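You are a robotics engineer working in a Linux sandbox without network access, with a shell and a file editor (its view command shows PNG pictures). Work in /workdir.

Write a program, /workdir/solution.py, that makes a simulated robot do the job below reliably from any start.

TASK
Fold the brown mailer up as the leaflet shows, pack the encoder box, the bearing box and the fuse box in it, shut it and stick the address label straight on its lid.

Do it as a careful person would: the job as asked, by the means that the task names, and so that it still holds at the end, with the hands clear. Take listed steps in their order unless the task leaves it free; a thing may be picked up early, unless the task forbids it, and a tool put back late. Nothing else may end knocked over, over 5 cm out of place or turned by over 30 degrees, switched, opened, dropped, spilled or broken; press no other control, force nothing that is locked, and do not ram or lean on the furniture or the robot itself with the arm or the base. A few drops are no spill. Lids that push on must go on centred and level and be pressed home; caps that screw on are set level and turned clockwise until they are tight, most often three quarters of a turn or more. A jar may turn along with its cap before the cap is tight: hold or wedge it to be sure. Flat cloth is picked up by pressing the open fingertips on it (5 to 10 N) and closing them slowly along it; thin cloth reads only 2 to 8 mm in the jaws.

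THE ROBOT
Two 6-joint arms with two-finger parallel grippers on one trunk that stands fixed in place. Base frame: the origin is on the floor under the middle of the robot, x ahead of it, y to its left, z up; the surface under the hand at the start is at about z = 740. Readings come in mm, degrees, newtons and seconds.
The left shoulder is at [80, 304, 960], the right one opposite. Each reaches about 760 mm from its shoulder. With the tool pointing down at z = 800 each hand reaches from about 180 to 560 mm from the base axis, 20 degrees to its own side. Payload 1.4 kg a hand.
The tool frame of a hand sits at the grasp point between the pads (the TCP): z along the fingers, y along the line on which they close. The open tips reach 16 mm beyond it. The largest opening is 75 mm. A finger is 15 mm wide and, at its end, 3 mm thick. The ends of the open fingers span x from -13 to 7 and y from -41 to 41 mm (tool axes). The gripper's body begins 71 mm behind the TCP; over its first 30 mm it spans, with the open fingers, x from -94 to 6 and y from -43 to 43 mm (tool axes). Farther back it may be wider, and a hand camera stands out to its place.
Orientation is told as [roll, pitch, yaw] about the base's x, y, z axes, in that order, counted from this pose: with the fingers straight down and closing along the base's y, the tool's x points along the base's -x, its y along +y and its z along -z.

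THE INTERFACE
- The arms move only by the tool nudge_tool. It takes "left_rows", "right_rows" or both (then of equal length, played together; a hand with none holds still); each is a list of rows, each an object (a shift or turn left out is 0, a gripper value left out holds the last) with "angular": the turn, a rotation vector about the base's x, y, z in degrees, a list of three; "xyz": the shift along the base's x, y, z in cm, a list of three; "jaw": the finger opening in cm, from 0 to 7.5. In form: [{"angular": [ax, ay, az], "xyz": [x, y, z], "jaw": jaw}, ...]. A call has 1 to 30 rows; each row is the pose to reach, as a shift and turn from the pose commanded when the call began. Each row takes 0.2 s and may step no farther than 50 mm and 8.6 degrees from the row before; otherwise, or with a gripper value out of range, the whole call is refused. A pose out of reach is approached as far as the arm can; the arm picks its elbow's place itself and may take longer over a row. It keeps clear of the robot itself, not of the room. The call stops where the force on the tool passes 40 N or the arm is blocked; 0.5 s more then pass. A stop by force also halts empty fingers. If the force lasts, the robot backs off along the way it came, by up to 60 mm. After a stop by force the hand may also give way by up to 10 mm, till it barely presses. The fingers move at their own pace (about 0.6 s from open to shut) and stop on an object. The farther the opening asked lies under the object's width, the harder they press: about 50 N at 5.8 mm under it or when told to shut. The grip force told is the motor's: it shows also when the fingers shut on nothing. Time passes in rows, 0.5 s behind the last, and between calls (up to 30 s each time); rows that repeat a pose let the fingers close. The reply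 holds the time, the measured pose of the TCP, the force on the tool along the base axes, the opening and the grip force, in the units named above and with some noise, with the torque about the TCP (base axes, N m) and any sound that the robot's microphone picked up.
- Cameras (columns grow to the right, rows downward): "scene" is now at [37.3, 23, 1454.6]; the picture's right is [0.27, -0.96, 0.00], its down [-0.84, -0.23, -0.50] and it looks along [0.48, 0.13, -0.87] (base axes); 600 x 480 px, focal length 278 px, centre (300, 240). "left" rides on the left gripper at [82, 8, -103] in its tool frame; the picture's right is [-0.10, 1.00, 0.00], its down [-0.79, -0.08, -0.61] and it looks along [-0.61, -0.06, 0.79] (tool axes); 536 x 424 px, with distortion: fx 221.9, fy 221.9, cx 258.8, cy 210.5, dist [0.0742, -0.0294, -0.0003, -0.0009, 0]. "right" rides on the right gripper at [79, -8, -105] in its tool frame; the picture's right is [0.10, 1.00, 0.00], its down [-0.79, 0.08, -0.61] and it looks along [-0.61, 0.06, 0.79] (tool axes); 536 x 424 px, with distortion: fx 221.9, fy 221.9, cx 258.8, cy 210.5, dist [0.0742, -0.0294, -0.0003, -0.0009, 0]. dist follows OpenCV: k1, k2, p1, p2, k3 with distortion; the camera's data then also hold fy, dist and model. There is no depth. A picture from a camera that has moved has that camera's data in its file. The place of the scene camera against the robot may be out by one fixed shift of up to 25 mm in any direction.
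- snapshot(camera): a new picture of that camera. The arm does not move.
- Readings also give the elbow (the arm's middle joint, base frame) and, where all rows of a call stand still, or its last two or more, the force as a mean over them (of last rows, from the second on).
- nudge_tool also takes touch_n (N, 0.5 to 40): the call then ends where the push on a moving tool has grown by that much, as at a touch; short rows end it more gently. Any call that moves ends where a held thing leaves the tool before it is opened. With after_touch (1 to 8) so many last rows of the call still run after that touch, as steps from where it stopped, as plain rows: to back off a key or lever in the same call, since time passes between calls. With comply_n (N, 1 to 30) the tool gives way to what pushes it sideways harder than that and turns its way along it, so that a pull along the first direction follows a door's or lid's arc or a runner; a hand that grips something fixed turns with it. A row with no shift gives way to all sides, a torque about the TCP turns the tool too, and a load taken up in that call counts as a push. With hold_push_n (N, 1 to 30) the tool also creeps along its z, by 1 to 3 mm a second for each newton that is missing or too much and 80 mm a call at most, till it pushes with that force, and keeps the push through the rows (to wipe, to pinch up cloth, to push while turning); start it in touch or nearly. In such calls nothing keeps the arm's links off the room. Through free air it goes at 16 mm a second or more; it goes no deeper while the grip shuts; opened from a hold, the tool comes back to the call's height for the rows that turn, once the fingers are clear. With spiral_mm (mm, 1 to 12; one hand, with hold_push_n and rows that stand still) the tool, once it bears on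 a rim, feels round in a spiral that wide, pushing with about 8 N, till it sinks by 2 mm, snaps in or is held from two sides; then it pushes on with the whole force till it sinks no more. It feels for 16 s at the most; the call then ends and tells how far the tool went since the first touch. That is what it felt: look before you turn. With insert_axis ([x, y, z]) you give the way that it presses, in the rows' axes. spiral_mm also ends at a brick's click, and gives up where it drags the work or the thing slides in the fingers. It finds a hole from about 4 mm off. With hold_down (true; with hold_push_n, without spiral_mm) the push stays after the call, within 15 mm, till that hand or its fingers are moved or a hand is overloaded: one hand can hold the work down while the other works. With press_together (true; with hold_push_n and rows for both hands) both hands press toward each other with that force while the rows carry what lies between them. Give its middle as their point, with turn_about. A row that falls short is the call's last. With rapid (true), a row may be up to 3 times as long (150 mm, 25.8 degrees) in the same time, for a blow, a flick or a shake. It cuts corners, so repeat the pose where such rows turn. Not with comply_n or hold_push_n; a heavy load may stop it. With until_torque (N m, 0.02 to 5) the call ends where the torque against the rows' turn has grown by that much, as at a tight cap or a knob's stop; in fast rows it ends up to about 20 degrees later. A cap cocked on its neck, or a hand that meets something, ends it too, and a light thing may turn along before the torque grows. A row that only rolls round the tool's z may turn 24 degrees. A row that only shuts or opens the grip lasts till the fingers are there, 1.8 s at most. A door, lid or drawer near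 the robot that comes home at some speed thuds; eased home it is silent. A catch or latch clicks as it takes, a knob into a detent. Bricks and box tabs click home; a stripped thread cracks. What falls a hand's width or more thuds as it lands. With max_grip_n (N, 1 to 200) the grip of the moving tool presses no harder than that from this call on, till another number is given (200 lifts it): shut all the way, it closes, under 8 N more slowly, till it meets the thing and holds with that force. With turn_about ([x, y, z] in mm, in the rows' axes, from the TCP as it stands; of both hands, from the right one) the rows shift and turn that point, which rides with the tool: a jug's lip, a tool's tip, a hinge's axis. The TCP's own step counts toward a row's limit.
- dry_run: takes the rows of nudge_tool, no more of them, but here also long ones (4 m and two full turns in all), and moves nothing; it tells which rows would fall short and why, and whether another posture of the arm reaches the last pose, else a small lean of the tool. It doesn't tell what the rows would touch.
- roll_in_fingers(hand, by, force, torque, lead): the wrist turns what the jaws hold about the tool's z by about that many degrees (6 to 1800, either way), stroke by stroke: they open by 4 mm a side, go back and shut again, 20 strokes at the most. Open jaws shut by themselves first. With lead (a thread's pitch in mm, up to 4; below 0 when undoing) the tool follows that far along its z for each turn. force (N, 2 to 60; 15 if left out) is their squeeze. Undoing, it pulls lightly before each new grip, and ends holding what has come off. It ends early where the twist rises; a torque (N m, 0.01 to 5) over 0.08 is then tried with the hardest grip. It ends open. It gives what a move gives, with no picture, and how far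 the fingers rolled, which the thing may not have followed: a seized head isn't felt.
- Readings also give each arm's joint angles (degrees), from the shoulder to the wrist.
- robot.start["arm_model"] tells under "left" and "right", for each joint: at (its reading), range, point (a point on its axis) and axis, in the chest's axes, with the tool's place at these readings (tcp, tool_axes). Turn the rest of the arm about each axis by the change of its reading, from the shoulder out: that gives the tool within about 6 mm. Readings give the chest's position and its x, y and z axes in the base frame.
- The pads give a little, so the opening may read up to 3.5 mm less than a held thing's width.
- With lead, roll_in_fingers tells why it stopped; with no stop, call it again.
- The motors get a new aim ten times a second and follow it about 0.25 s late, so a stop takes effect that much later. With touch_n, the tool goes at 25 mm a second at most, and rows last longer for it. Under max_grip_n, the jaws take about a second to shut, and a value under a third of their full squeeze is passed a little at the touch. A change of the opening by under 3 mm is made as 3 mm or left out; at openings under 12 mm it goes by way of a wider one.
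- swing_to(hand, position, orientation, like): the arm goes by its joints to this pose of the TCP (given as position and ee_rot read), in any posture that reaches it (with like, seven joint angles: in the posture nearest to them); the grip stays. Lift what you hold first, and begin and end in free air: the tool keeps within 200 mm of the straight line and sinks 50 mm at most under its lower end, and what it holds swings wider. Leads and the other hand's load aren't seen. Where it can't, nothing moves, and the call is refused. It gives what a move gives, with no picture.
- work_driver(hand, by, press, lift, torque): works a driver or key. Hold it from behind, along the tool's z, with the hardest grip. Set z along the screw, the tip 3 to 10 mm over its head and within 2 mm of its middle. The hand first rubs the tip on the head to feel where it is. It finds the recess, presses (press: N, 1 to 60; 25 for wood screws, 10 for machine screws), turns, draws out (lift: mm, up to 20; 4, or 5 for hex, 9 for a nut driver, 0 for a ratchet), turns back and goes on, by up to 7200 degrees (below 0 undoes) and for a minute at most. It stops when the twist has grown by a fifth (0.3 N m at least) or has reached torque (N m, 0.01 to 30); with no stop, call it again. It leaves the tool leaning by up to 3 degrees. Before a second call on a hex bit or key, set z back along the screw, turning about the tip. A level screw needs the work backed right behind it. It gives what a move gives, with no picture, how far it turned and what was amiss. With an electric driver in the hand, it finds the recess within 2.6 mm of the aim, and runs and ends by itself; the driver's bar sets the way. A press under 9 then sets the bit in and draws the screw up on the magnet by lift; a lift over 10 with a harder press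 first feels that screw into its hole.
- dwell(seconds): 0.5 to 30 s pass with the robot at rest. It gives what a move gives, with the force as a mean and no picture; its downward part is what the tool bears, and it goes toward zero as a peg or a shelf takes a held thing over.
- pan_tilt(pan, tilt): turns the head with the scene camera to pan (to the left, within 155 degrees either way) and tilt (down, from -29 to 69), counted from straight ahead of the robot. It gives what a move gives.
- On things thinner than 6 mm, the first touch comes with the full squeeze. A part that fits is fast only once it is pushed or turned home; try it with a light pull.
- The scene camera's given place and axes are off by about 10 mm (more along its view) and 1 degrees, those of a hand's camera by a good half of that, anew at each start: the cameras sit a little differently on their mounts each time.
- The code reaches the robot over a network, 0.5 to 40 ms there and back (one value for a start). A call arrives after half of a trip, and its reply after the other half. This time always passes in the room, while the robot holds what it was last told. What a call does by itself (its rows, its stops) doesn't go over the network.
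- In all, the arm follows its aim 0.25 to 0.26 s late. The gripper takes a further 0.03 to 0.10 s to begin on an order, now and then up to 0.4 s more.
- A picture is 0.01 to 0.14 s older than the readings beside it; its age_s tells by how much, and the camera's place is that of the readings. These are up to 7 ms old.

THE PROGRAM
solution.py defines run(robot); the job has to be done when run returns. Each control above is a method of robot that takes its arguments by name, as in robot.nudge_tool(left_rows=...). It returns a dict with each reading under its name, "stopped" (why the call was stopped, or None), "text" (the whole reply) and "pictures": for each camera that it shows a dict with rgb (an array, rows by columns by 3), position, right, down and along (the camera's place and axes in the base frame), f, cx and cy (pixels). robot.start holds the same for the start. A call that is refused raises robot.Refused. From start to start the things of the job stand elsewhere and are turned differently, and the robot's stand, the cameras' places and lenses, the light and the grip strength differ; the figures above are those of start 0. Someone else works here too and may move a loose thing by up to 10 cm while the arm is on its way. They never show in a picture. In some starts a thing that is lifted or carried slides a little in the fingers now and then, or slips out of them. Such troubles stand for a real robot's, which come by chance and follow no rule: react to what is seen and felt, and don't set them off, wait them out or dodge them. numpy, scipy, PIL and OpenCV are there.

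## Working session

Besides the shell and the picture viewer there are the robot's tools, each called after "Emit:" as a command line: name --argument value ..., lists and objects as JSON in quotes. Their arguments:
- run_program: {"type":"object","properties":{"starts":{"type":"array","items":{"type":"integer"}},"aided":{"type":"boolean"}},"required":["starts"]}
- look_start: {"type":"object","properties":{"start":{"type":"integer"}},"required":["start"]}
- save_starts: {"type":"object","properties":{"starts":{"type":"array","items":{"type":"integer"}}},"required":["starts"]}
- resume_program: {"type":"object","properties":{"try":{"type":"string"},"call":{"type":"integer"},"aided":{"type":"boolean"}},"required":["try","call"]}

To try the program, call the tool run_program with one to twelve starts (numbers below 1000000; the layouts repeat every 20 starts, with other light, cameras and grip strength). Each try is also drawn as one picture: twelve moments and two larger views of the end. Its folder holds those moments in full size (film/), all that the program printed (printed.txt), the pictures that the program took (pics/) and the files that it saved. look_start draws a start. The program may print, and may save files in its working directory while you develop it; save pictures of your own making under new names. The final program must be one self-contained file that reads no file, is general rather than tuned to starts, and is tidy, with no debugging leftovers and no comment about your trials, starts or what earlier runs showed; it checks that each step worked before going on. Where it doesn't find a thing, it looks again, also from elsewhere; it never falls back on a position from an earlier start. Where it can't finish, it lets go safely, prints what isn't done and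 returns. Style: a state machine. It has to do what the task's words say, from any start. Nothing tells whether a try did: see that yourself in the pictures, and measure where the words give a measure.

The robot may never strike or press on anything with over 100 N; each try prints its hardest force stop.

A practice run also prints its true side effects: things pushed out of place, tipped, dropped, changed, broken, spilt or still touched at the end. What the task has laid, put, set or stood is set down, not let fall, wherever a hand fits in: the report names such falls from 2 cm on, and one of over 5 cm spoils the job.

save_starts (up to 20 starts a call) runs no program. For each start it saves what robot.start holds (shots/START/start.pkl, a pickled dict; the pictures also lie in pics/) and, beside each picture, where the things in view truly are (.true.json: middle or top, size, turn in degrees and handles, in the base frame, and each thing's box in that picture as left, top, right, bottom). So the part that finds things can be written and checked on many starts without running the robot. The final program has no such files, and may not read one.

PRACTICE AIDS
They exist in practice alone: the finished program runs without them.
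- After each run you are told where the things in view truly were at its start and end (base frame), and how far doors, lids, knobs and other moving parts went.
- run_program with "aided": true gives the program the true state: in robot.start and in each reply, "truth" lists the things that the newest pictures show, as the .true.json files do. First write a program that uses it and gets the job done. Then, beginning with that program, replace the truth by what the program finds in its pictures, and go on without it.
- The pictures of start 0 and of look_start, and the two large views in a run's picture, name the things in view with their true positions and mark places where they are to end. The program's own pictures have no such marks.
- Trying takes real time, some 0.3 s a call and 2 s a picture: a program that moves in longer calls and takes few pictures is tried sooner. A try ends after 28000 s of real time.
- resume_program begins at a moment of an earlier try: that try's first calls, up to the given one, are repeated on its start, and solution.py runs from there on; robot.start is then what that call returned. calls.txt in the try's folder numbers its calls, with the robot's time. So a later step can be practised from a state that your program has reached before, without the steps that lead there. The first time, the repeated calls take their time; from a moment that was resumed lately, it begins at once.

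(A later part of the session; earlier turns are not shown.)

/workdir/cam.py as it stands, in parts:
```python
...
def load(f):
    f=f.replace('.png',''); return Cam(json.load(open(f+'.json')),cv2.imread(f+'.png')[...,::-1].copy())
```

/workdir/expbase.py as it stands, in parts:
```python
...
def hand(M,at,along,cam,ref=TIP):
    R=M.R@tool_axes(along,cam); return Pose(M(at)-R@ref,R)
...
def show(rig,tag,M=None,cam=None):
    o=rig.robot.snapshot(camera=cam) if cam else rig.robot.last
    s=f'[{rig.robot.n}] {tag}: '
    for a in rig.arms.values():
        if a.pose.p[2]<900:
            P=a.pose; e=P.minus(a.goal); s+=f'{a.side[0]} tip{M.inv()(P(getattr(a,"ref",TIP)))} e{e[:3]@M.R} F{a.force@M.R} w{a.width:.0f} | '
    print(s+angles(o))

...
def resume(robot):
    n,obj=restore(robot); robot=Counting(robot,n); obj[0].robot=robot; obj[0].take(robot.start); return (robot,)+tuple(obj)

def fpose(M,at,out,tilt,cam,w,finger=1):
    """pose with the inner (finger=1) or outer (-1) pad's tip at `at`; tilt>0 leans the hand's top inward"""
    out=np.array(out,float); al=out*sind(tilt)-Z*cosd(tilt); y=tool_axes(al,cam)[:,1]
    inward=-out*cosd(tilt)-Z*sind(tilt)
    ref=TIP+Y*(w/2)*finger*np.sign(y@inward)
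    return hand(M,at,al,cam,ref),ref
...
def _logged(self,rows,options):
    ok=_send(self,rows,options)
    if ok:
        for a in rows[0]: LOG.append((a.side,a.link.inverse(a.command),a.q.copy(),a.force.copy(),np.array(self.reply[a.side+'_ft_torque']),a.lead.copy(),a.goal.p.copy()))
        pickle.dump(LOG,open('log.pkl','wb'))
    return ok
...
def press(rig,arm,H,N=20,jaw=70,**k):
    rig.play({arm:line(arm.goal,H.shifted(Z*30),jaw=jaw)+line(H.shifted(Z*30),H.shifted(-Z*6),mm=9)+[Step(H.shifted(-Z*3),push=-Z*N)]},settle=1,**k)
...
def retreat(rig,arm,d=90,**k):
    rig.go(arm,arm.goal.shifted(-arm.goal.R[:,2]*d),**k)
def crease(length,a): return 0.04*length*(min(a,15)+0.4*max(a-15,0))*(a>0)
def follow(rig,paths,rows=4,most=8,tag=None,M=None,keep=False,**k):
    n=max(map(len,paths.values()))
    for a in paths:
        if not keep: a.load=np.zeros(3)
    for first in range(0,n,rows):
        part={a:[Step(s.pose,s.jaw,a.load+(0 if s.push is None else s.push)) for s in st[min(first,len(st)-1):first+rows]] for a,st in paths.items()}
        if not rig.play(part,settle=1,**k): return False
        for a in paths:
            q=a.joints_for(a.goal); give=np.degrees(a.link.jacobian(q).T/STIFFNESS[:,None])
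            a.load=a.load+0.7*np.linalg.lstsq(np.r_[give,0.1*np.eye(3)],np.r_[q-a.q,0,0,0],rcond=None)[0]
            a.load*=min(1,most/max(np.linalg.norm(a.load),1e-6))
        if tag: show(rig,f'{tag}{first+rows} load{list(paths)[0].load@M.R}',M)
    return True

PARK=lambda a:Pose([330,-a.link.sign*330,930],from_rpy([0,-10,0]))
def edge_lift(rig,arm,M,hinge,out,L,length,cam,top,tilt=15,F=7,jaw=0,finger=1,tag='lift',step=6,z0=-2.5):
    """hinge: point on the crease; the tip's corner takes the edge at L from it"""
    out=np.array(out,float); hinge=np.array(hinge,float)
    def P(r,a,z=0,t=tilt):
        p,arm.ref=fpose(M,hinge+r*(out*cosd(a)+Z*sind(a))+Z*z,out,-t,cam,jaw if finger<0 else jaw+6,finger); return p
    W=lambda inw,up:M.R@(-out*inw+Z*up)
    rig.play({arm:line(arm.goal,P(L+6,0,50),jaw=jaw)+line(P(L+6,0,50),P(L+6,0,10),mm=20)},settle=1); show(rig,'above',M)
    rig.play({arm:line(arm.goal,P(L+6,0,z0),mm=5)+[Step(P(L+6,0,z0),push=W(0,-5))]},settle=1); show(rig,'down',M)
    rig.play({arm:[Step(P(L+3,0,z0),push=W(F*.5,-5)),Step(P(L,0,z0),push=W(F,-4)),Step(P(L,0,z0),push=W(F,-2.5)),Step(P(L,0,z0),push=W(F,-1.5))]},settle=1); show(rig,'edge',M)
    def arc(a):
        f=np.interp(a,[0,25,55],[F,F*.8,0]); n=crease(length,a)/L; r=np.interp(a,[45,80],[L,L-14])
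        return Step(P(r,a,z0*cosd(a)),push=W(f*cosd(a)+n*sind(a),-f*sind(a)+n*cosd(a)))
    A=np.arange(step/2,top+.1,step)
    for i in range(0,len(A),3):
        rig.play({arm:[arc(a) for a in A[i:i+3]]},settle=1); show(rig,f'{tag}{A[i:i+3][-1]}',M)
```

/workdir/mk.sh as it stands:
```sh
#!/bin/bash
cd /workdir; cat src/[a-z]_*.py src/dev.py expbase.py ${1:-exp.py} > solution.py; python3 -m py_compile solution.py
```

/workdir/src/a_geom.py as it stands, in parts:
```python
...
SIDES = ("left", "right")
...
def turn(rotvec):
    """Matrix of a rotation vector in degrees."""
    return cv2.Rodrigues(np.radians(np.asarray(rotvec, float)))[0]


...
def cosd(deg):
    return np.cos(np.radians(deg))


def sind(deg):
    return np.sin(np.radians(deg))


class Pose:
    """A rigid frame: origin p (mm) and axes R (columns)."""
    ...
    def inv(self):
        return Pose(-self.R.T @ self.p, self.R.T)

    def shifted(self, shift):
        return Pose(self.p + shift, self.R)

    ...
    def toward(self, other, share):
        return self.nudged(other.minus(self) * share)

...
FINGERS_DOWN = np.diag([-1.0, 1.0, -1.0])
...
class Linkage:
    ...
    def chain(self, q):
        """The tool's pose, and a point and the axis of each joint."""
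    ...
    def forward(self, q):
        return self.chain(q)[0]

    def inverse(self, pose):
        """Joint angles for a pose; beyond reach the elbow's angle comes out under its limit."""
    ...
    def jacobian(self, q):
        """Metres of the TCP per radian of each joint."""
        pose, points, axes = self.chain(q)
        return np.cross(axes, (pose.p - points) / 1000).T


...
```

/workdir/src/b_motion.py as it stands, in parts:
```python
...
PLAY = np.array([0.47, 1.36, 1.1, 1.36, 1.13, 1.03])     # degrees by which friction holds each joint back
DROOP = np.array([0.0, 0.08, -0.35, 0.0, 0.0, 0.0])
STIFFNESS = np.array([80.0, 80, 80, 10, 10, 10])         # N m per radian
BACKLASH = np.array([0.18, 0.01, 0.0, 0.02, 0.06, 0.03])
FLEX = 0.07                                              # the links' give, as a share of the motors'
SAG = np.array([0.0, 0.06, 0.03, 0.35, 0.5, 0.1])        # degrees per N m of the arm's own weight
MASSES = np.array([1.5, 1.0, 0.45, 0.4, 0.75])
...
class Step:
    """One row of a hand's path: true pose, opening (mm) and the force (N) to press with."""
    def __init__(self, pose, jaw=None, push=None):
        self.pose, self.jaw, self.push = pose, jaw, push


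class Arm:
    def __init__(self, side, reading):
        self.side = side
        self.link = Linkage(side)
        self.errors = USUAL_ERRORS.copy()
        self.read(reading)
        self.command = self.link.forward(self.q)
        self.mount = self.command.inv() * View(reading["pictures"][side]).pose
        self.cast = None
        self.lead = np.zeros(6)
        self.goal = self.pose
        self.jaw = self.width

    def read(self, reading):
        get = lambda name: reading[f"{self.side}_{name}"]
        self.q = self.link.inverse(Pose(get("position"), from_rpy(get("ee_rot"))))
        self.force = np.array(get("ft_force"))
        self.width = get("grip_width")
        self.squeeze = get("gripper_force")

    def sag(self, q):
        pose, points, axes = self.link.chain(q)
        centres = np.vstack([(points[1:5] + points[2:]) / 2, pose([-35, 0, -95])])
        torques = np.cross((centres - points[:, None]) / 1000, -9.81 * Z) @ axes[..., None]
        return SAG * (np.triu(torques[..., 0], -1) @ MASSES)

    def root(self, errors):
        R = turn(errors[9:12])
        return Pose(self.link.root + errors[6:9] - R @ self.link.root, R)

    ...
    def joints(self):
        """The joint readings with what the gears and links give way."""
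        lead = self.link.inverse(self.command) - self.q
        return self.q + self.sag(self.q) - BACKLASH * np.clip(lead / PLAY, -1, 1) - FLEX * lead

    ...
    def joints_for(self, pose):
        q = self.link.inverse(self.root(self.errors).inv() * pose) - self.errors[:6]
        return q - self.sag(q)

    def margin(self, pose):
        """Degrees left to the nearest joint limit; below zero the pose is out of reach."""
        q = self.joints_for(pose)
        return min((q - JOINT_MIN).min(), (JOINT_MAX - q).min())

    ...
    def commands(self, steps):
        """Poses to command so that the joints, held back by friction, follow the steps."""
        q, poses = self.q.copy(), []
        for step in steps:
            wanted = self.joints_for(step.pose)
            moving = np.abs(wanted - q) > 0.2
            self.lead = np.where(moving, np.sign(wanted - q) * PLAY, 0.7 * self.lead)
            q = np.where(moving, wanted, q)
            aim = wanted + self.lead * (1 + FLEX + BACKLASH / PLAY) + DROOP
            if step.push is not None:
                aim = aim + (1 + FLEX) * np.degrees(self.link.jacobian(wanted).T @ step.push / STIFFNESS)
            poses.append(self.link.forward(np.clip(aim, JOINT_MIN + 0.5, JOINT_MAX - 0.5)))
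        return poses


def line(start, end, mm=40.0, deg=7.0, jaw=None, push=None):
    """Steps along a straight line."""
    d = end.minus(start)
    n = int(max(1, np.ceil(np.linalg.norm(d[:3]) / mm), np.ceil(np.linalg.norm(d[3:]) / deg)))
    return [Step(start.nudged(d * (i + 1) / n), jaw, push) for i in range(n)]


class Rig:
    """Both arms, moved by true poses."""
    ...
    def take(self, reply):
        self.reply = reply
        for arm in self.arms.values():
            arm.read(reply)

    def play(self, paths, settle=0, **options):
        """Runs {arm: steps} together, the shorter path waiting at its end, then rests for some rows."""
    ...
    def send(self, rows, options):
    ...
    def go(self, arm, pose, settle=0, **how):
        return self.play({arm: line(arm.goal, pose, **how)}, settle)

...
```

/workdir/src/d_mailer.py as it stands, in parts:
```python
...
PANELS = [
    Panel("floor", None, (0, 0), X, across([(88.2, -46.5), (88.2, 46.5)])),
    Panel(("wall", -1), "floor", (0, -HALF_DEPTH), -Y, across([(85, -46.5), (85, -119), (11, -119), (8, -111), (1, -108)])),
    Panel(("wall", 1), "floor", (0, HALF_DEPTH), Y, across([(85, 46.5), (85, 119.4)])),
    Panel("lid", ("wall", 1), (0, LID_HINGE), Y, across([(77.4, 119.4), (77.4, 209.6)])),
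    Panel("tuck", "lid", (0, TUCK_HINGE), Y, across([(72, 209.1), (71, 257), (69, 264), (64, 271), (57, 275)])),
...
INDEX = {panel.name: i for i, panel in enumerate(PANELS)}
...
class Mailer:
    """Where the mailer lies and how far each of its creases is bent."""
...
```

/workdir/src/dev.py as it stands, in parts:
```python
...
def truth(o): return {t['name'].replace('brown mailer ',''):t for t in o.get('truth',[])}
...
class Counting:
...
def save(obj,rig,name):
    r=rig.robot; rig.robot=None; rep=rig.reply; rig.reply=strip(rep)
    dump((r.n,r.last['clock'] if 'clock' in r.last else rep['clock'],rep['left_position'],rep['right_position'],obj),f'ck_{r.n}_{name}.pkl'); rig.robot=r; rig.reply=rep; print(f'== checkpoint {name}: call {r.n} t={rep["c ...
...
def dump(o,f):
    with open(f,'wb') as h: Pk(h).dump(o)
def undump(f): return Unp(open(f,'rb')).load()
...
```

```bash
cd /workdir && cat > t1.py <<'E'
from vt import *
np.set_printoptions(precision=1)
n,t,l,r,(rig,M)=undump('runs/025_start4/ck_31_cal.pkl'); a=rig.left
for i,e in enumerate(pickle.load(open('runs/027_start4/log.pkl','rb'))[:19]):
    if e[0]!='left': continue
    J=a.link.jacobian(e[2]); tau=np.radians(e[1]-e[2]-DROOP-e[5])*STIFFNESS; w=1/(np.radians(PLAY)*STIFFNESS)
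    F=np.linalg.lstsq(J.T*w[:,None],tau*w,rcond=None)[0]
    print(32+i,'q',e[2],'lead',e[1]-e[2],'exp',e[5],'F',F@M.R)
E
python3 t1.py
```

```text
33 q [17.6 61.2 60.7 60.3 84.  15.3] lead [ 0.   1.4  0.9 -1.2 -0.7  0.5] exp [ 0.2  1.4  1.1 -1.4 -0.6  0.5] F [-0.2 -0.   0.5]
34 q [17.2 62.6 61.2 58.4 84.2 15.2] lead [-0.2  2.4  1.1 -2.3  0.4 -0. ] exp [-0.2  1.   0.5 -1.  -0.1  0.1] F [ 0.1 -0.1 -4.9]
35 q [18.4 62.9 60.4 58.7 83.3 16. ] lead [ 1.9  0.3 -0.9 -1.6 -5.4  1.9] exp [ 0.2  0.2 -0.5  0.5 -0.4  0.5] F [ 5.6 -0.1 -1. ]
36 q [18.3 62.8 58.8 60.7 83.3 15.9] lead [ 1.2 -2.6 -0.8 -0.5 -3.9  1. ] exp [-0.2 -1.4 -1.1  1.4  0.6 -0.5] F [4.8 0.2 0.8]
37 q [18.8 62.7 57.7 62.3 84.1 16.6] lead [ 1.8 -2.5 -1.1  0.5 -3.   2.1] exp [ 0.5 -1.  -1.1  1.4  0.6  1. ] F [ 3.9 -0.1  1.9]
38 q [20.3 62.3 55.5 65.1 83.9 18.2] lead [ 0.9  0.1 -1.3  0.9 -1.7  1.2] exp [ 0.5  1.4 -1.1  1.4  0.2  1. ] F [1.6 0.4 2.4]
39 q [21.8 62.6 53.3 66.2 83.  19.8] lead [ 0.3  0.5 -0.8  0.6 -1.   0.6] exp [ 0.5  1.4 -1.1  1.4  0.1  1. ] F [0.5 0.6 1.4]
40 q [16.9 56.3 50.7 75.  83.8 15. ] lead [-0.  -1.4 -1.   1.3  1.  -0.8] exp [-0.5 -1.4 -1.1  1.4  0.8 -1. ] F [ 0.5 -0.4 -1.5]
41 q [  4.1  38.1 105.9  40.   84.1   2.4] lead [-0.1  1.1  0.6 -1.   0.5 -0.8] exp [-0.2  1.4  1.1 -1.4  0.6 -0.5] F [0.  0.1 1.3]
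42 q [  4.3  39.6 106.1  38.1  84.1   1.9] lead [ 0.3  2.   1.  -2.7  0.6 -0.3] exp [ 0.2  1.   0.8 -1.   0.1 -0.4] F [ 0.2 -0.1 -5.3]
43 q [  5.9  39.6 106.   37.9  83.5   3.6] lead [ 1.4 -0.3  0.  -0.7 -6.4  1.8] exp [ 0.2 -0.5  0.2 -0.2  0.   0.5] F [ 6.3  0.1 -0.1]
44 q [  5.9  38.1 105.3  40.7  83.1   3.4] lead [ 0.8 -1.8 -1.2  0.7 -5.   1. ] exp [-0.2 -1.4 -1.1  1.4  0.6 -0.5] F [5.5 0.5 0.9]
45 q [  6.4  36.3 104.5  43.4  83.2   4.4] lead [ 1.7 -1.7 -1.   0.3 -4.2  2.1] exp [ 0.5 -1.4 -1.1  1.4  0.6  1. ] F [ 5.2  0.2 -1. ]
46 q [  7.3  34.7 103.4  46.2  83.8   5.4] lead [ 1.4 -1.7 -0.9  0.  -3.   1.6] exp [ 0.5 -1.4 -1.1  1.4  0.6  1. ] F [ 3.9  0.3 -1.4]
47 q [  8.5  33.  102.4  48.6  84.2   6.5] lead [ 1.3 -1.5 -1.   0.1 -2.2  1.6] exp [ 0.5 -1.4 -1.1  1.4  0.2  1. ] F [ 3.   0.1 -1.9]
48 q [ 10.5  32.9 101.2  50.1  84.4   8.5] lead [ 1.3 -1.3 -0.8  0.1 -2.6  1.6] exp [ 0.5 -0.7 -1.1  1.4 -0.6  1. ] F [ 2.7  0.2 -1.4]
49 q [ 11.3  31.8 101.7  49.7  84.4   9.4] lead [ 1.2 -0.9  0.8 -2.3 -3.4  1.4] exp [ 0.5 -1.4  1.1 -1.4 -1.1  1. ] F [ 2.7 -0.  -1.8]
50 q [ 3.4 26.7 95.1 61.8 83.7  1.4] lead [-0.1 -1.7 -0.5  0.8 -0.6 -0.8] exp [-0.5 -1.4 -1.1  1.4 -0.8 -1. ] F [ 0.5 -0.3 -2.5]
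```

```bash
cd /workdir && cat > exp.py <<'E'
def run(robot):
    robot=Counting(robot); rig=Rig(robot); D=[]; rng=np.random.default_rng(1); arms=list(rig.arms.values())
    rig.play({a:line(a.goal,PARK(a)) for a in arms})
    for r,z,pitch in ((280,900,0),(330,900,20),(400,900,0),(460,900,-10),(470,880,0),(540,900,-25),(600,900,-45),(400,1000,-30),(350,900,-45)):
        P={a:Pose([60+r,-a.link.sign*270,z],turn([rng.uniform(-25,25),0,0])@turn(Y*pitch)@turn(Z*rng.uniform(-70,70))@FINGERS_DOWN) for a in arms}
        if min(a.margin(P[a]) for a in arms)<6: print('skip',r); continue
        rig.play({a:line(a.goal,P[a]) for a in arms}); mid={a:a.link.inverse(a.command) for a in arms}
        for sg,n in (([1,1,1,1,1,1],1),([-1]*6,2),([1]*6,2),([-1,-1,1,1,-1,1],10),([1,1,-1,-1,1,-1],10)):
            q0={a:a.link.inverse(a.command) for a in arms}; aim={a:mid[a]+3*np.array(sg) for a in arms}; n=n*2
            rig.send([{a:(a.link.forward(q0[a]+(aim[a]-q0[a])*min(1,(i+1)/max(n,3))),None) for a in arms} for i in range(max(n,3)+1)],{})
            q1={a:a.q.copy() for a in arms}
            if n==4 and sg[0]==1: rig.take(robot.dwell(seconds=3))
            for a in arms: D.append((a.side,n,np.sign((aim[a]-q0[a]).round(1)),aim[a],q1[a],a.q.copy(),a.sag(a.q)/np.maximum(SAG,1e-9)))
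        for a in arms: a.goal=a.pose
    pickle.dump(D,open('fric.pkl','wb'))
E
sed -i 's/^SAG = np.array(\[0.0, 0.06, 0.03,/SAG = np.array([0.0, 0.06, 0.03,/' src/b_motion.py; ./mk.sh
```

```text
(no output)
```

Emit:
run_program --starts '[4,8,11]' --aided true

```text
start 4: the program ran to its end; ended at 150 s after 50 calls; force stops 0; side effects: none; picture: runs/028_start4/film.png
truly, at the start (base frame, mm): brown mailer middle [381.0, 39.0, 741.0], turned -94.0 degrees; encoder box middle [578.0, 373.0, 748.0], turned 28.0 degrees; brown mailer inside top [385.0, 39.0, 743.0], turned -94.0 degrees; bearing box middle [576.0, 457.0, 748.0], turned 180.0 degrees; fuse box middle [517.0, 258.0, 748.0], turned -120.0 degrees; address label middle [377.0, -287.0, 815.0], turned -67.0 degrees; label feeder middle [420.0, -268.0, 777.0], turned -67.0 degrees; brown mailer right inner wall middle [368.0, -165.0, 741.0], turned to -0.0 degrees (shut 90.0, open 0.0); brown mailer right wall top middle [371.0, -126.0, 741.0], turned to -0.0 degrees (shut 90.0, open 0.0); brown mailer right outer wall middle [373.0, -86.0, 741.0], turned to -0.0 degrees (shut 90.0, open 0.0); brown mailer right front ear middle [293.0, -61.0, 741.0], turned to -0.0 degrees (shut 90.0, open 0.0); brown mailer right back ear middle [456.0, -71.0, 741.0], turned to 0.0 degrees (shut 90.0, open 0.0); brown mailer left inner wall middle [394.0, 242.0, 741.0], turned to -0.0 degrees (shut 90.0, open 0.0); brown mailer right lid wing middle [537.0, -74.0, 741.0], turned to 0.0 degrees (shut 90.0, open 0.0)
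truly, at the end (base frame, mm): brown mailer middle [381.0, 39.0, 741.0], turned -94.0 degrees; encoder box middle [578.0, 373.0, 748.0], turned 28.0 degrees; brown mailer inside top [385.0, 39.0, 743.0], turned -94.0 degrees; bearing box middle [576.0, 457.0, 748.0], turned 180.0 degrees; fuse box middle [517.0, 258.0, 748.0], turned -120.0 degrees; address label middle [377.0, -287.0, 815.0], turned -67.0 degrees; label feeder middle [420.0, -268.0, 777.0], turned -67.0 degrees; brown mailer left inner wall middle [394.0, 242.0, 741.0], turned to -0.0 degrees (shut 90.0, open 0.0); brown mailer right inner wall middle [368.0, -165.0, 741.0], turned to -0.0 degrees (shut 90.0, open 0.0); brown mailer left wall top middle [391.0, 203.0, 741.0], turned to -0.0 degrees (shut 90.0, open 0.0); brown mailer left outer wall middle [389.0, 164.0, 741.0], turned to -0.0 degrees (shut 90.0, open 0.0); brown mailer right wall top middle [371.0, -126.0, 741.0], turned to -0.0 degrees (shut 90.0, open 0.0); brown mailer left back ear middle [469.0, 139.0, 741.0], turned to 0.0 degrees (shut 90.0, open 0.0); brown mailer right outer wall middle [373.0, -86.0, 741.0], turned to -0.0 degrees (shut 90.0, open 0.0); brown mailer left front ear middle [306.0, 149.0, 741.0], turned to -0.0 degrees (shut 90.0, open 0.0); brown mailer right back ear middle [456.0, -71.0, 741.0], turned to 0.0 degrees (shut 90.0, open 0.0)
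truly, parts that move: brown mailer right inner wall turns from 90 (shut) to 0 (open) degrees: -0 at the start, -0 to -0 on the way, -0 at the end; brown mailer right wall top turns from 90 (shut) to 0 (open) degrees: -0 at the start, -0 to -0 on the way, -0 at the end; brown mailer right outer wall turns from 90 (shut) to 0 (open) degrees: -0 at the start, -0 to -0 on the way, -0 at the end; brown mailer right front ear turns from 90 (shut) to 0 (open) degrees: -0 at the start, -0 to -0 on the way, -0 at the end; brown mailer right back ear turns from 90 (shut) to 0 (open) degrees: 0 at the start, 0 to 0 on the way, 0 at the end; brown mailer left inner wall turns from 90 (shut) to 0 (open) degrees: -0 at the start, -0 to -0 on the way, -0 at the end; brown mailer right lid wing turns from 90 (shut) to 0 (open) degrees: 0 at the start, 0 to 0 on the way, 0 at the end; brown mailer left wall top turns from 90 (shut) to 0 (open) degrees: -0 at the start, -0 to -0 on the way, -0 at the end
skip 330
skip 470

start 8: the program ran to its end; ended at 148 s after 50 calls; force stops 0; side effects: none; picture: runs/028_start8/film.png
truly, at the start (base frame, mm): brown mailer middle [494.0, 6.0, 741.0], turned 116.0 degrees; encoder box middle [477.0, 416.0, 748.0], turned 19.0 degrees; brown mailer inside top [491.0, 4.0, 743.0], turned 116.0 degrees; bearing box middle [465.0, 257.0, 748.0], turned 20.0 degrees; fuse box middle [589.0, 306.0, 748.0], turned 149.0 degrees; address label middle [405.0, -310.0, 815.0], turned -86.0 degrees; label feeder middle [452.0, -307.0, 777.0], turned -86.0 degrees; brown mailer left lid wing middle [392.0, -158.0, 741.0], turned to 0.0 degrees (shut 90.0, open 0.0); brown mailer left back ear middle [466.0, -124.0,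 741.0], turned to 0.0 degrees (shut 90.0, open 0.0); brown mailer left inner wall middle [582.0, -178.0, 741.0], turned to -0.0 degrees (shut 90.0, open 0.0); brown mailer tuck flap middle [276.0, -98.0, 741.0], turned to -0.0 degrees (shut 90.0, open 0.0); brown mailer left wall top middle [565.0, -143.0, 741.0], turned to -0.0 degrees (shut 90.0, open 0.0); brown mailer right inner wall middle [406.0, 190.0, 741.0], turned to -0.0 degrees (shut 90.0, open 0.0)
truly, at the end (base frame, mm): brown mailer middle [494.0, 6.0, 741.0], turned 116.0 degrees; encoder box middle [477.0, 416.0, 748.0], turned 19.0 degrees; brown mailer inside top [491.0, 4.0, 743.0], turned 116.0 degrees; bearing box middle [465.0, 257.0, 748.0], turned 20.0 degrees; fuse box middle [589.0, 306.0, 748.0], turned 149.0 degrees; address label middle [405.0, -310.0, 815.0], turned -86.0 degrees; label feeder middle [452.0, -307.0, 777.0], turned -86.0 degrees; brown mailer right inner wall middle [406.0, 190.0, 741.0], turned to -0.0 degrees (shut 90.0, open 0.0); brown mailer left lid wing middle [392.0, -158.0, 741.0], turned to 0.0 degrees (shut 90.0, open 0.0); brown mailer right wall top middle [423.0, 155.0, 741.0], turned to -0.0 degrees (shut 90.0, open 0.0); brown mailer left back ear middle [466.0, -124.0, 741.0], turned to 0.0 degrees (shut 90.0, open 0.0); brown mailer right outer wall middle [440.0, 119.0, 741.0], turned to -0.0 degrees (shut 90.0, open 0.0); brown mailer right front ear middle [522.0, 136.0, 741.0], turned to -0.0 degrees (shut 90.0, open 0.0); brown mailer left inner wall middle [582.0, -178.0, 741.0], turned to -0.0 degrees (shut 90.0, open 0.0); brown mailer left wall top middle [565.0, -143.0, 741.0], turned to -0.0 degrees (shut 90.0, open 0.0); brown mailer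 left outer wall middle [548.0, -107.0, 741.0], turned to -0.0 degrees (shut 90.0, open 0.0)
truly, parts that move: brown mailer left lid wing turns from 90 (shut) to 0 (open) degrees: 0 at the start, 0 to 0 on the way, 0 at the end; brown mailer left back ear turns from 90 (shut) to 0 (open) degrees: 0 at the start, 0 to 0 on the way, 0 at the end; brown mailer left inner wall turns from 90 (shut) to 0 (open) degrees: -0 at the start, -0 to -0 on the way, -0 at the end; brown mailer tuck flap turns from 90 (shut) to 0 (open) degrees: -0 at the start, -0 to -0 on the way, -0 at the end; brown mailer left wall top turns from 90 (shut) to 0 (open) degrees: -0 at the start, -0 to -0 on the way, -0 at the end; brown mailer right inner wall turns from 90 (shut) to 0 (open) degrees: -0 at the start, -0 to -0 on the way, -0 at the end; brown mailer right wall top turns from 90 (shut) to 0 (open) degrees: -0 at the start, -0 to -0 on the way, -0 at the end; brown mailer right outer wall turns from 90 (shut) to 0 (open) degrees: -0 at the start, -0 to -0 on the way, -0 at the end
skip 330
skip 470

start 11: the program ran to its end; ended at 149 s after 50 calls; force stops 0; side effects: none; picture: runs/028_start11/film.png
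truly, at the start (base frame, mm): brown mailer middle [411.0, -59.0, 741.0], turned 147.0 degrees; encoder box middle [429.0, 241.0, 748.0], turned -105.0 degrees; brown mailer inside top [409.0, -62.0, 743.0], turned 147.0 degrees; bearing box middle [534.0, 372.0, 748.0], turned -104.0 degrees; fuse box middle [617.0, 143.0, 748.0], turned 40.0 degrees; address label middle [439.0, -431.0, 815.0], turned -53.0 degrees; brown mailer right back ear middle [279.0, -70.0, 741.0], turned to 0.0 degrees (shut 90.0, open 0.0); brown mailer back wall middle [366.0, -129.0, 741.0], turned to -0.0 degrees (shut 90.0, open 0.0); brown mailer right lid wing middle [236.0, -140.0, 741.0], turned to 0.0 degrees (shut 90.0, open 0.0); brown mailer lid middle [322.0, -197.0, 741.0], turned to -0.0 degrees (shut 90.0, open 0.0); brown mailer right outer wall middle [306.0, 9.0, 741.0], turned to -0.0 degrees (shut 90.0, open 0.0); brown mailer right wall top middle [273.0, 31.0, 741.0], turned to -0.0 degrees (shut 90.0, open 0.0); brown mailer left back ear middle [455.0, -184.0, 741.0], turned to 0.0 degrees (shut 90.0, open 0.0); brown mailer tuck flap middle [280.0, -262.0, 741.0], turned to -0.0 degrees (shut 90.0, open 0.0); brown mailer left lid wing middle [409.0, -252.0, 741.0], turned to 0.0 degrees (shut 90.0, open 0.0); brown mailer right inner wall middle [240.0, 52.0, 741.0], turned to -0.0 degrees (shut 90.0, open 0.0)
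truly, at the end (base frame, mm): brown mailer middle [411.0, -59.0, 741.0], turned 147.0 degrees; encoder box middle [429.0, 241.0, 748.0], turned -105.0 degrees; brown mailer inside top [409.0, -62.0, 743.0], turned 147.0 degrees; bearing box middle [534.0, 372.0, 748.0], turned -104.0 degrees; fuse box middle [617.0, 143.0, 748.0], turned 40.0 degrees; brown mailer left lid wing middle [409.0, -252.0, 741.0], turned to 0.0 degrees (shut 90.0, open 0.0); brown mailer left back ear middle [455.0, -184.0, 741.0], turned to 0.0 degrees (shut 90.0, open 0.0); brown mailer lid middle [322.0, -197.0, 741.0], turned to -0.0 degrees (shut 90.0, open 0.0); label feeder middle [476.0, -403.0, 777.0], turned -53.0 degrees; brown mailer back wall middle [366.0, -129.0, 741.0], turned to -0.0 degrees (shut 90.0, open 0.0); brown mailer tuck flap middle [280.0, -262.0, 741.0], turned to -0.0 degrees (shut 90.0, open 0.0); brown mailer left outer wall middle [516.0, -127.0, 741.0], turned to -0.0 degrees (shut 90.0, open 0.0); brown mailer left wall top middle [550.0, -148.0, 741.0], turned to -0.0 degrees (shut 90.0, open 0.0); brown mailer left inner wall middle [582.0, -170.0, 741.0], turned to -0.0 degrees (shut 90.0, open 0.0); brown mailer right front ear middle [367.0, 67.0, 741.0], turned to -0.0 degrees (shut 90.0, open 0.0); brown mailer right lid wing middle [236.0, -140.0, 741.0], turned to 0.0 degrees (shut 90.0, open 0.0)
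truly, parts that move: brown mailer right back ear turns from 90 (shut) to 0 (open) degrees: 0 at the start, 0 to 0 on the way, 0 at the end; brown mailer back wall turns from 90 (shut) to 0 (open) degrees: -0 at the start, -0 to -0 on the way, -0 at the end; brown mailer right lid wing turns from 90 (shut) to 0 (open) degrees: 0 at the start, 0 to 0 on the way, 0 at the end; brown mailer lid turns from 90 (shut) to 0 (open) degrees: -0 at the start, -0 to -0 on the way, -0 at the end; brown mailer right outer wall turns from 90 (shut) to 0 (open) degrees: -0 at the start, -0 to -0 on the way, -0 at the end; brown mailer right wall top turns from 90 (shut) to 0 (open) degrees: -0 at the start, -0 to -0 on the way, -0 at the end; brown mailer left back ear turns from 90 (shut) to 0 (open) degrees: 0 at the start, 0 to 0 on the way, 0 at the end; brown mailer tuck flap turns from 90 (shut) to 0 (open) degrees: -0 at the start, -0 to -0 on the way, -0 at the end
skip 330
skip 470
```

```bash
cd /workdir && cat > t1.py <<'E'
from vt import *
np.set_printoptions(precision=2)
for f in sorted(glob.glob('runs/028_*/fric.pkl')):
    D=pickle.load(open(f,'rb'))
    for side in SIDES:
        d=[e for e in D if e[0]==side and e[1]>2]; S=np.array([e[2] for e in d]); L=np.array([e[3]-e[4] for e in d]); G=np.array([e[6] for e in d]); N=np.array([e[1] for e in d])
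        print(f,side,'creep',np.mean([(e[5]-e[4])*e[2] for e in d if e[1]==4 and e[2][0]>0],0))
        for j in range(6):
            k=S[:,j]!=0; s=S[k,j]; g=G[k,j]; g0=np.abs(g).mean()
            A=np.c_[s,s*(np.abs(g)-g0),s*(N[k]>4),np.ones(len(s)),g-g.mean()]; c=np.linalg.lstsq(A,L[k,j],rcond=None)[0]
            print('  J',j+1,'g0 %.1f'%g0,'play,dplay/dg,slow,droop,ddroop/dg',c,'rms %.2f'%(A@c-L[k,j]).std())
E
python3 t1.py
```

```text
runs/028_start11/fric.pkl left creep [0.03 0.02 0.08 0.03 0.09 0.07]
  J 1 g0 0.0 play,dplay/dg,slow,droop,ddroop/dg [ 0.3   0.    0.19 -0.    0.  ] rms 0.15
  J 2 g0 9.1 play,dplay/dg,slow,droop,ddroop/dg [ 1.27  0.09  0.18 -0.26 -0.03] rms 0.20
  J 3 g0 5.5 play,dplay/dg,slow,droop,ddroop/dg [ 0.82 -0.03  0.21 -0.04 -0.  ] rms 0.29
  J 4 g0 0.6 play,dplay/dg,slow,droop,ddroop/dg [ 1.1   0.28  0.15 -0.04  0.21] rms 0.24
  J 5 g0 0.1 play,dplay/dg,slow,droop,ddroop/dg [ 0.97  0.61 -0.02 -0.01 -0.61] rms 0.15
  J 6 g0 0.0 play,dplay/dg,slow,droop,ddroop/dg [ 0.81  3.68  0.08  0.11 -0.32] rms 0.15
runs/028_start11/fric.pkl right creep [ 0.03  0.01  0.11 -0.02  0.13  0.09]
  J 1 g0 0.0 play,dplay/dg,slow,droop,ddroop/dg [0.3  0.   0.12 0.02 0.  ] rms 0.11
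  J 2 g0 9.4 play,dplay/dg,slow,droop,ddroop/dg [ 1.24  0.11  0.35 -0.24 -0.  ] rms 0.24
  J 3 g0 5.5 play,dplay/dg,slow,droop,ddroop/dg [ 0.85  0.18  0.28  0.03 -0.07] rms 0.40
  J 4 g0 0.6 play,dplay/dg,slow,droop,ddroop/dg [ 1.14  0.11  0.08 -0.02  0.04] rms 0.29
  J 5 g0 0.1 play,dplay/dg,slow,droop,ddroop/dg [ 1.21  0.91 -0.06  0.04 -0.12] rms 0.14
  J 6 g0 0.0 play,dplay/dg,slow,droop,ddroop/dg [ 0.77 -4.07 -0.04 -0.08 -0.33] rms 0.12
runs/028_start4/fric.pkl left creep [0.02 0.05 0.02 0.09 0.12 0.14]
  J 1 g0 0.0 play,dplay/dg,slow,droop,ddroop/dg [ 0.39  0.    0.11 -0.04  0.  ] rms 0.08
  J 2 g0 9.1 play,dplay/dg,slow,droop,ddroop/dg [ 1.41  0.09  0.13 -0.3  -0.03] rms 0.17
  J 3 g0 5.5 play,dplay/dg,slow,droop,ddroop/dg [ 0.69 -0.2   0.2  -0.13 -0.06] rms 0.35
  J 4 g0 0.6 play,dplay/dg,slow,droop,ddroop/dg [ 1.09  0.11  0.2   0.01 -0.01] rms 0.26
  J 5 g0 0.1 play,dplay/dg,slow,droop,ddroop/dg [ 1.29  0.61 -0.13 -0.03 -0.23] rms 0.13
  J 6 g0 0.0 play,dplay/dg,slow,droop,ddroop/dg [ 0.76 -0.37 -0.02  0.04  3.17] rms 0.13
runs/028_start4/fric.pkl right creep [0.05 0.05 0.03 0.1  0.11 0.11]
  J 1 g0 0.0 play,dplay/dg,slow,droop,ddroop/dg [0.41 0.   0.14 0.07 0.  ] rms 0.06
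  J 2 g0 9.3 play,dplay/dg,slow,droop,ddroop/dg [ 1.39  0.11  0.22 -0.22 -0.02] rms 0.20
  J 3 g0 5.5 play,dplay/dg,slow,droop,ddroop/dg [ 0.81  0.02  0.2  -0.09 -0.02] rms 0.30
  J 4 g0 0.6 play,dplay/dg,slow,droop,ddroop/dg [ 1.4   0.42  0.03 -0.04  0.02] rms 0.17
  J 5 g0 0.1 play,dplay/dg,slow,droop,ddroop/dg [ 0.94  0.01 -0.01  0.07 -0.02] rms 0.10
  J 6 g0 0.0 play,dplay/dg,slow,droop,ddroop/dg [ 0.82  2.78 -0.06  0.04 -1.97] rms 0.09
runs/028_start8/fric.pkl left creep [0.03 0.06 0.03 0.09 0.12 0.09]
  J 1 g0 0.0 play,dplay/dg,slow,droop,ddroop/dg [ 0.3   0.    0.08 -0.03  0.  ] rms 0.16
  J 2 g0 9.1 play,dplay/dg,slow,droop,ddroop/dg [ 1.34  0.08  0.32 -0.19 -0.05] rms 0.24
  J 3 g0 5.5 play,dplay/dg,slow,droop,ddroop/dg [ 0.84  0.14 -0.12 -0.27  0.01] rms 0.31
  J 4 g0 0.6 play,dplay/dg,slow,droop,ddroop/dg [1.08 0.15 0.16 0.02 0.03] rms 0.28
  J 5 g0 0.1 play,dplay/dg,slow,droop,ddroop/dg [ 1.01 -0.26 -0.1  -0.03  0.05] rms 0.16
  J 6 g0 0.0 play,dplay/dg,slow,droop,ddroop/dg [ 0.86  0.48 -0.14  0.01  1.04] rms 0.15
runs/028_start8/fric.pkl right creep [0.02 0.02 0.07 0.03 0.06 0.06]
  J 1 g0 0.0 play,dplay/dg,slow,droop,ddroop/dg [0.29 0.   0.15 0.04 0.  ] rms 0.16
  J 2 g0 9.4 play,dplay/dg,slow,droop,ddroop/dg [ 1.45  0.11  0.25 -0.29 -0.04] rms 0.26
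  J 3 g0 5.5 play,dplay/dg,slow,droop,ddroop/dg [ 0.54  0.1   0.6  -0.   -0.26] rms 0.46
  J 4 g0 0.6 play,dplay/dg,slow,droop,ddroop/dg [ 1.44  0.   -0.2  -0.04  0.12] rms 0.28
  J 5 g0 0.1 play,dplay/dg,slow,droop,ddroop/dg [ 0.96  0.86 -0.08 -0.02 -0.03] rms 0.13
  J 6 g0 0.0 play,dplay/dg,slow,droop,ddroop/dg [ 0.87  0.54  0.08  0.09 -2.62] rms 0.15
```

```bash
cd /workdir && python3 - <<'E'
s=open('src/b_motion.py').read()
a=s.index('PLAY = '); b=s.index('STIFFNESS = ')
s=s[:a]+'''PLAY = np.array([0.42, 0.6, 0.95, 1.27, 1.03, 0.82])     # degrees by which friction holds each joint back
PLAY_PER_LOAD = np.array([0.0, 0.1, 0.0, 0.0, 0.0, 0.0])
DROOP = np.array([0.0, -0.25, -0.08, 0.0, 0.0, 0.0])
'''+s[b:]
a=s.index('    def sag('); b=s.index('    def root(')
s=s[:a]+'''    def weight(self, q):
        """The torque (N m) of the arm's own weight at each joint."""
        pose, points, axes = self.link.chain(q)
        centres = np.vstack([(points[1:5] + points[2:]) / 2, pose([-35, 0, -95])])
        torques = np.cross((centres - points[:, None]) / 1000, -9.81 * Z) @ axes[..., None]
        return np.triu(torques[..., 0], -1) @ MASSES

'''+s[b:]
s=s.replace("self.sag(self.q)","SAG * self.weight(self.q)").replace("self.sag(q)","SAG * self.weight(q)")
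s=s.replace('''            self.lead = np.where(moving, np.sign(wanted - q) * PLAY, 0.7 * self.lead)
            q = np.where(moving, wanted, q)
            aim = wanted + self.lead * (1 + FLEX + BACKLASH / PLAY) + DROOP
            if step.push is not None:
                aim = aim + (1 + FLEX) * np.degrees(self.link.jacobian(wanted).T @ step.push / STIFFNESS)
''','''            self.heading = np.where(moving, np.sign(wanted - q), 0.7 * self.heading)
            q = np.where(moving, wanted, q)
            torque = self.link.jacobian(wanted).T @ step.push
            play = PLAY + PLAY_PER_LOAD * np.abs(torque - self.weight(wanted))
            aim = wanted + DROOP + self.heading * BACKLASH + (1 + FLEX) * (self.heading * play + np.degrees(torque / STIFFNESS))
''').replace("self.lead = np.zeros(6)","self.heading = np.zeros(6)")
s=s.replace("self.pose, self.jaw, self.push = pose, jaw, push","self.pose, self.jaw, self.push = pose, jaw, np.zeros(3) if push is None else push")
open('src/b_motion.py','w').write(s)
s=open('expbase.py').read()
s=s.replace("a.lead.copy()","a.heading.copy()").replace("a.load+(0 if s.push is None else s.push)","a.load+s.push")
s=s.replace("obj[0].take(robot.start); return","obj[0].take(robot.start)\n    for a in obj[0].arms.values():\n        if not hasattr(a,'heading'): a.heading=np.zeros(6)\n    return")
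a=s.index('def edge_lift')
s=s[:a]+'''def now(rig,place=None):
    """the mailer as it truly is"""
    o=rig.robot.last; t=truth(o); A=getattr(rig,'A',np.zeros(len(PANELS))); P=getattr(rig,'P',None)
    if 'brown mailer' in t: m=t['brown mailer']; P=[m['centre'][0],m['centre'][1],m['yaw']]
    for n,k in TRUE.items():
        if k in t: A[INDEX[n]]=t[k]['now']
    rig.A,rig.P=A,P; return Mailer(P,A)
TRUE={('wall',-1):'front wall',('wall',1):'back wall','lid':'lid','tuck':'tuck flap'}
for s_,n_ in((-1,'left'),(1,'right')): TRUE.update({('outer',s_):n_+' outer wall',('top',s_):n_+' wall top',('inner',s_):n_+' inner wall',('ear',s_,-1):n_+' front ear',('ear',s_,1):n_+' back ear',('wing',s_):n_+' lid wing'})
class Flap:
    def __init__(s,rig,arm,M,hinge,out,L,length,cam,jaw=60):
        s.rig,s.arm,s.M,s.hinge,s.out,s.L,s.length,s.cam,s.jaw=rig,arm,M,np.array(hinge,float),np.array(out,float),L,length,cam,jaw
    def P(s,r,a,z=0,t=4,inw=0):
        p,s.arm.ref=fpose(s.M,s.hinge+r*(s.out*cosd(a)+Z*sind(a))+Z*z-s.out*inw,s.out,-t,s.cam,s.jaw,-1); return p
    def W(s,a,f,n): return s.M.R@(-s.out*(f*cosd(a)+n*sind(a))+Z*(n*cosd(a)-f*sind(a)))
    def crack(s,top=45,F=6):
        rig,arm,P,W,L,M=s.rig,s.arm,s.P,s.W,s.L,s.M; z0=-2.7
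        rig.play({arm:line(arm.goal,P(L+5,0,50),jaw=s.jaw)+line(P(L+5,0,50),P(L+5,0,10),mm=20)},settle=1)
        rig.play({arm:line(arm.goal,P(L+5,0,z0),mm=5)+[Step(P(L+5,0,z0),push=W(0,0,-4))]},settle=1); show(rig,'down',M)
        rig.play({arm:[Step(P(L+2,0,z0),push=W(0,F*.5,-4)),Step(P(L,0,z0),push=W(0,F,-3)),Step(P(L,0,z0),push=W(0,F,-2)),Step(P(L,0,z0),push=W(0,F,-1))]},settle=1); show(rig,'edge',M)
        inw=np.clip((M.inv()(arm.pose(arm.ref))-s.hinge)@-s.out+L,-3,6)
        arc=lambda a:Step(P(L,a,z0*cosd(a),inw=inw),push=W(a,F,crease(s.length,a)/L))
        A=np.linspace(4,top,12)
        for i in (0,6): rig.play({arm:[arc(a) for a in A[i:i+6]]},settle=1); show(rig,f'lift{A[i+5]:.0f}',M)
        a=top*.6
        rig.play({arm:[Step(P(L,a,z0,inw=inw),push=W(a,F/3,0)),Step(P(L+10,a*.7,z0,inw=inw))]},settle=1); show(rig,'off',M)
    def raise_(s,a0,top,t=18,deep=12):
        rig,arm,P,W,L,M=s.rig,s.arm,s.P,s.W,s.L,s.M
        d=min(deep,L*sind(a0)-1.5-0)
        def arc(a):
            k=np.interp(a+t,[80,105],[0,1])
            edge=P(L,a,-d*cosd(t)-1.5,t,inw=d*sind(t)-1.5*sind(a)); face=P(L-deep,a,-1.5*cosd(a),t,inw=-1.5*sind(a))
            return Step(edge.toward(face,k),push=W(a,2*(1-k),crease(s.length,a)/(L-deep*k)))
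        S=arc(a0).pose
        rig.play({arm:line(arm.goal,S.shifted(M.R@s.out*9),mm=10,jaw=s.jaw)+line(S.shifted(M.R@s.out*9),S,mm=4)},settle=1); show(rig,'under',M)
        follow(rig,{arm:[arc(a) for a in np.linspace(a0+3,top,int((top-a0)/6))]},rows=5,tag='raise',M=M)
'''
open('expbase.py','w').write(s)
E
cat > exp.py <<'E'
def run(robot):
    robot,rig,M=resume(robot); L,R=rig.left,rig.right
    press(rig,R,hand(M,[70,-10,0],[-.45,0,-1],X)); show(rig,'hold',M)
    f=Flap(rig,L,now(rig).pose,[-85,-78,0],-X,41.7,67,-Y,45); f.crack(50)
    f.M=now(rig).pose; f.raise_(now(rig)['ear',-1,-1],135)
    rig.go(L,L.goal.shifted(M.R@[-15,0,70]),settle=1); show(rig,'free',M)
    f=Flap(rig,L,now(rig).pose,[-168,0,0],-X,71.4,88,-Y,60); f.crack(62)
    rig.go(L,L.goal.shifted(M.R@[-10,0,80]),settle=1); show(rig,'free',M)
    rig.go(L,L.goal.shifted(M.R@[130,-100,0]))
    retreat(rig,R,40); press(rig,R,hand(M,[30,90,0],[-.3,.25,-1],X)); show(rig,'hold',M)
    f=Flap(rig,L,now(rig).pose,[-35,-46.5,0],-Y,72.5,176,-X,45); f.crack(42,7)
    f.M=now(rig).pose; f.raise_(now(rig)['wall',-1],92,t=12)
    rig.go(L,L.goal.shifted(M.R@[0,-20,60]),settle=1); show(rig,'free',M,'left')
    save((rig,M),rig,'front')
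E
./mk.sh
```

```text
(no output)
```

Emit:
resume_program --try "025_start4" --call 31 --aided true

```text
start 4: the program ran to its end; ended at 100 s after 33 calls; force stops 0; side effects: parcel back is still touched; picture: runs/029_start4/film.png
truly, at the start (base frame, mm): brown mailer middle [381.0, 39.0, 741.0], turned -94.0 degrees; encoder box middle [578.0, 373.0, 748.0], turned 28.0 degrees; brown mailer inside top [385.0, 39.0, 743.0], turned -94.0 degrees; bearing box middle [576.0, 457.0, 748.0], turned 180.0 degrees; fuse box middle [517.0, 258.0, 748.0], turned -120.0 degrees; address label middle [377.0, -287.0, 815.0], turned -67.0 degrees; label feeder middle [420.0, -268.0, 777.0], turned -67.0 degrees; brown mailer right inner wall middle [368.0, -165.0, 741.0], turned to -0.0 degrees (shut 90.0, open 0.0); brown mailer right wall top middle [371.0, -126.0, 741.0], turned to -0.0 degrees (shut 90.0, open 0.0); brown mailer right outer wall middle [373.0, -86.0, 741.0], turned to -0.0 degrees (shut 90.0, open 0.0); brown mailer right front ear middle [293.0, -61.0, 741.0], turned to -0.0 degrees (shut 90.0, open 0.0); brown mailer right back ear middle [456.0, -71.0, 741.0], turned to 0.0 degrees (shut 90.0, open 0.0); brown mailer left inner wall middle [394.0, 242.0, 741.0], turned to -0.0 degrees (shut 90.0, open 0.0); brown mailer right lid wing middle [537.0, -74.0, 741.0], turned to 0.0 degrees (shut 90.0, open 0.0)
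truly, at the end (base frame, mm): brown mailer middle [376.0, 34.0, 742.0], turned -93.0 degrees; encoder box middle [578.0, 373.0, 748.0], turned 28.0 degrees; brown mailer inside top [380.0, 34.0, 743.0], turned -93.0 degrees; fuse box middle [517.0, 258.0, 748.0], turned -120.0 degrees; brown mailer back wall middle [459.0, 30.0, 741.0], turned to 0.0 degrees (shut 90.0, open 0.0); brown mailer right back ear middle [453.0, -75.0, 742.0], turned to 0.5 degrees (shut 90.0, open 0.0); brown mailer lid middle [540.0, 26.0, 742.0], turned to 0.0 degrees (shut 90.0, open 0.0); brown mailer right lid wing middle [534.0, -77.0, 742.0], turned to 0.4 degrees (shut 90.0, open 0.0); brown mailer right outer wall middle [370.0, -91.0, 742.0], turned to 0.1 degrees (shut 90.0, open 0.0); brown mailer left back ear middle [462.0, 135.0, 741.0], turned to 0.0 degrees (shut 90.0, open 0.0); brown mailer left front ear middle [299.0, 130.0, 761.0], turned to 69.7 degrees (shut 90.0, open 0.0); brown mailer right wall top middle [368.0, -131.0, 742.0], turned to -0.0 degrees (shut 90.0, open 0.0); brown mailer left lid wing middle [544.0, 130.0, 742.0], turned to 0.0 degrees (shut 90.0, open 0.0); brown mailer tuck flap middle [618.0, 23.0, 742.0], turned to -0.0 degrees (shut 90.0, open 0.0); brown mailer front wall middle [294.0, 38.0, 742.0], turned to 0.0 degrees (shut 90.0, open 0.0); brown mailer left outer wall middle [382.0, 159.0, 742.0], turned to 0.0 degrees (shut 90.0, open 0.0)
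truly, parts that move: brown mailer right inner wall turns from 90 (shut) to 0 (open) degrees: -0 at the start, -0 to -0 on the way, -0 at the end; brown mailer right wall top turns from 90 (shut) to 0 (open) degrees: -0 at the start, -0 to -0 on the way, -0 at the end; brown mailer right outer wall turns from 90 (shut) to 0 (open) degrees: -0 at the start, -0 to 0.6 on the way, 0.1 at the end; brown mailer right front ear turns from 90 (shut) to 0 (open) degrees: -0 at the start, -0 to 0.5 on the way, 0.5 at the end; brown mailer right back ear turns from 90 (shut) to 0 (open) degrees: 0 at the start, 0 to 0.5 on the way, 0.5 at the end; brown mailer left inner wall turns from 90 (shut) to 0 (open) degrees: -0 at the start, -0 to 47.5 on the way, 20.1 at the end; brown mailer right lid wing turns from 90 (shut) to 0 (open) degrees: 0 at the start, 0 to 0.4 on the way, 0.4 at the end; brown mailer left wall top turns from 90 (shut) to 0 (open) degrees: -0 at the start, -0 to 14.1 on the way, 0 at the end
4, 742] -93 t0 Lfe=70
call cut short: None ['left hand out of reach, approached as far as the arm can: row 8 (row 8: the arm would meet the other arm; short by 5.0 mm and 5.0 degrees)']
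call cut short: None ['left hand out of reach, approached as far as the arm can: row 1 (row 1: the arm would meet the other arm; short by 14.0 mm and 4.0 degrees)']
[56] down: l tip[ -55.8 -119.3   82.9] e[0. 0. 0.] F[-4.1 -3.8  1.2] w45 | r tip[24.7 85.3  4.9] e[-1.4 -8.4  8. ] F[-1.9  1.6 21.3] w69 | M[376, 34, 742] -93 t0 Lfe=70
call cut short: None ['left hand out of reach, approached as far as the arm can: row 1 (row 1: the arm would meet the other arm; short by 17.0 mm and 8.0 degrees)']
[57] edge: l tip[ -55.8 -119.3   82.8] e[0. 0. 0.] F[-3.4 -4.  -0.2] w45 | r tip[24.7 85.3  4.9] e[-1.4 -8.4  8. ] F[-1.6  1.9 21.5] w69 | M[376, 34, 742] -93 t0 Lfe=70
call cut short: None ['left hand out of reach, approached as far as the arm can: row 1 (row 1: the arm would meet the other arm; short by 15.0 mm and 7.0 degrees)']
[58] lift21: l tip[ -55.7 -119.2   82.8] e[0. 0. 0.] F[-4.4 -4.   0.7] w45 | r tip[24.8 85.3  4.8] e[-1.3 -8.4  7.9] F[-1.1  3.4 20.6] w69 | M[376, 34, 742] -93 t0 Lfe=70
call cut short: None ['left hand out of reach, approached as far as the arm can: row 1 (row 1: the arm would meet the other arm; short by 14.0 mm and 7.0 degrees)']
[59] lift42: l tip[ -55.5 -119.3   82.7] e[0. 0. 0.] F[-3.1 -3.5  0. ] w45 | r tip[24.8 85.3  4.8] e[-1.3 -8.4  7.9] F[-1.2  2.6 21.4] w69 | M[376, 34, 742] -93 t0 Lfe=70
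call cut short: None ['left hand out of reach, approached as far as the arm can: row 1 (row 1: the arm would meet the other arm; short by 13.0 mm and 8.0 degrees)']
[60] off: l tip[ -55.4 -119.3   82.7] e[0. 0. 0.] F[-4.3 -3.4  1.3] w45 | r tip[24.7 85.2  4.8] e[-1.4 -8.5  7.9] F[-0.8  2.2 21.5] w69 | M[376, 34, 742] -93 t0 Lfe=70
call cut short: None ['left hand out of reach, approached as far as the arm can: row 1 (row 1: the arm would meet the other arm; short by 19.0 mm and 7.0 degrees)']
[61] under: l tip[ -55.4 -119.2   82.7] e[0. 0. 0.] F[-3.1 -3.8  0.3] w45 | r tip[24.8 85.2  4.8] e[-1.3 -8.4  7.8] F[-2.1  2.  20.7] w69 | M[376, 34, 742] -93 t0 Lfe=70
call cut short: None ['left hand out of reach, approached as far as the arm can: row 1 (row 1: the arm would meet the other arm; short by 13.0 mm and 7.0 degrees)']
[64] free: r tip[28.7 81.   4.8] e[-1.1 -8.4  7.9] F[-0.5  2.4 21. ] w69 | M[376, 34, 742] -93 t0 Lfe=70
== checkpoint front: call 64 t=99.7
```

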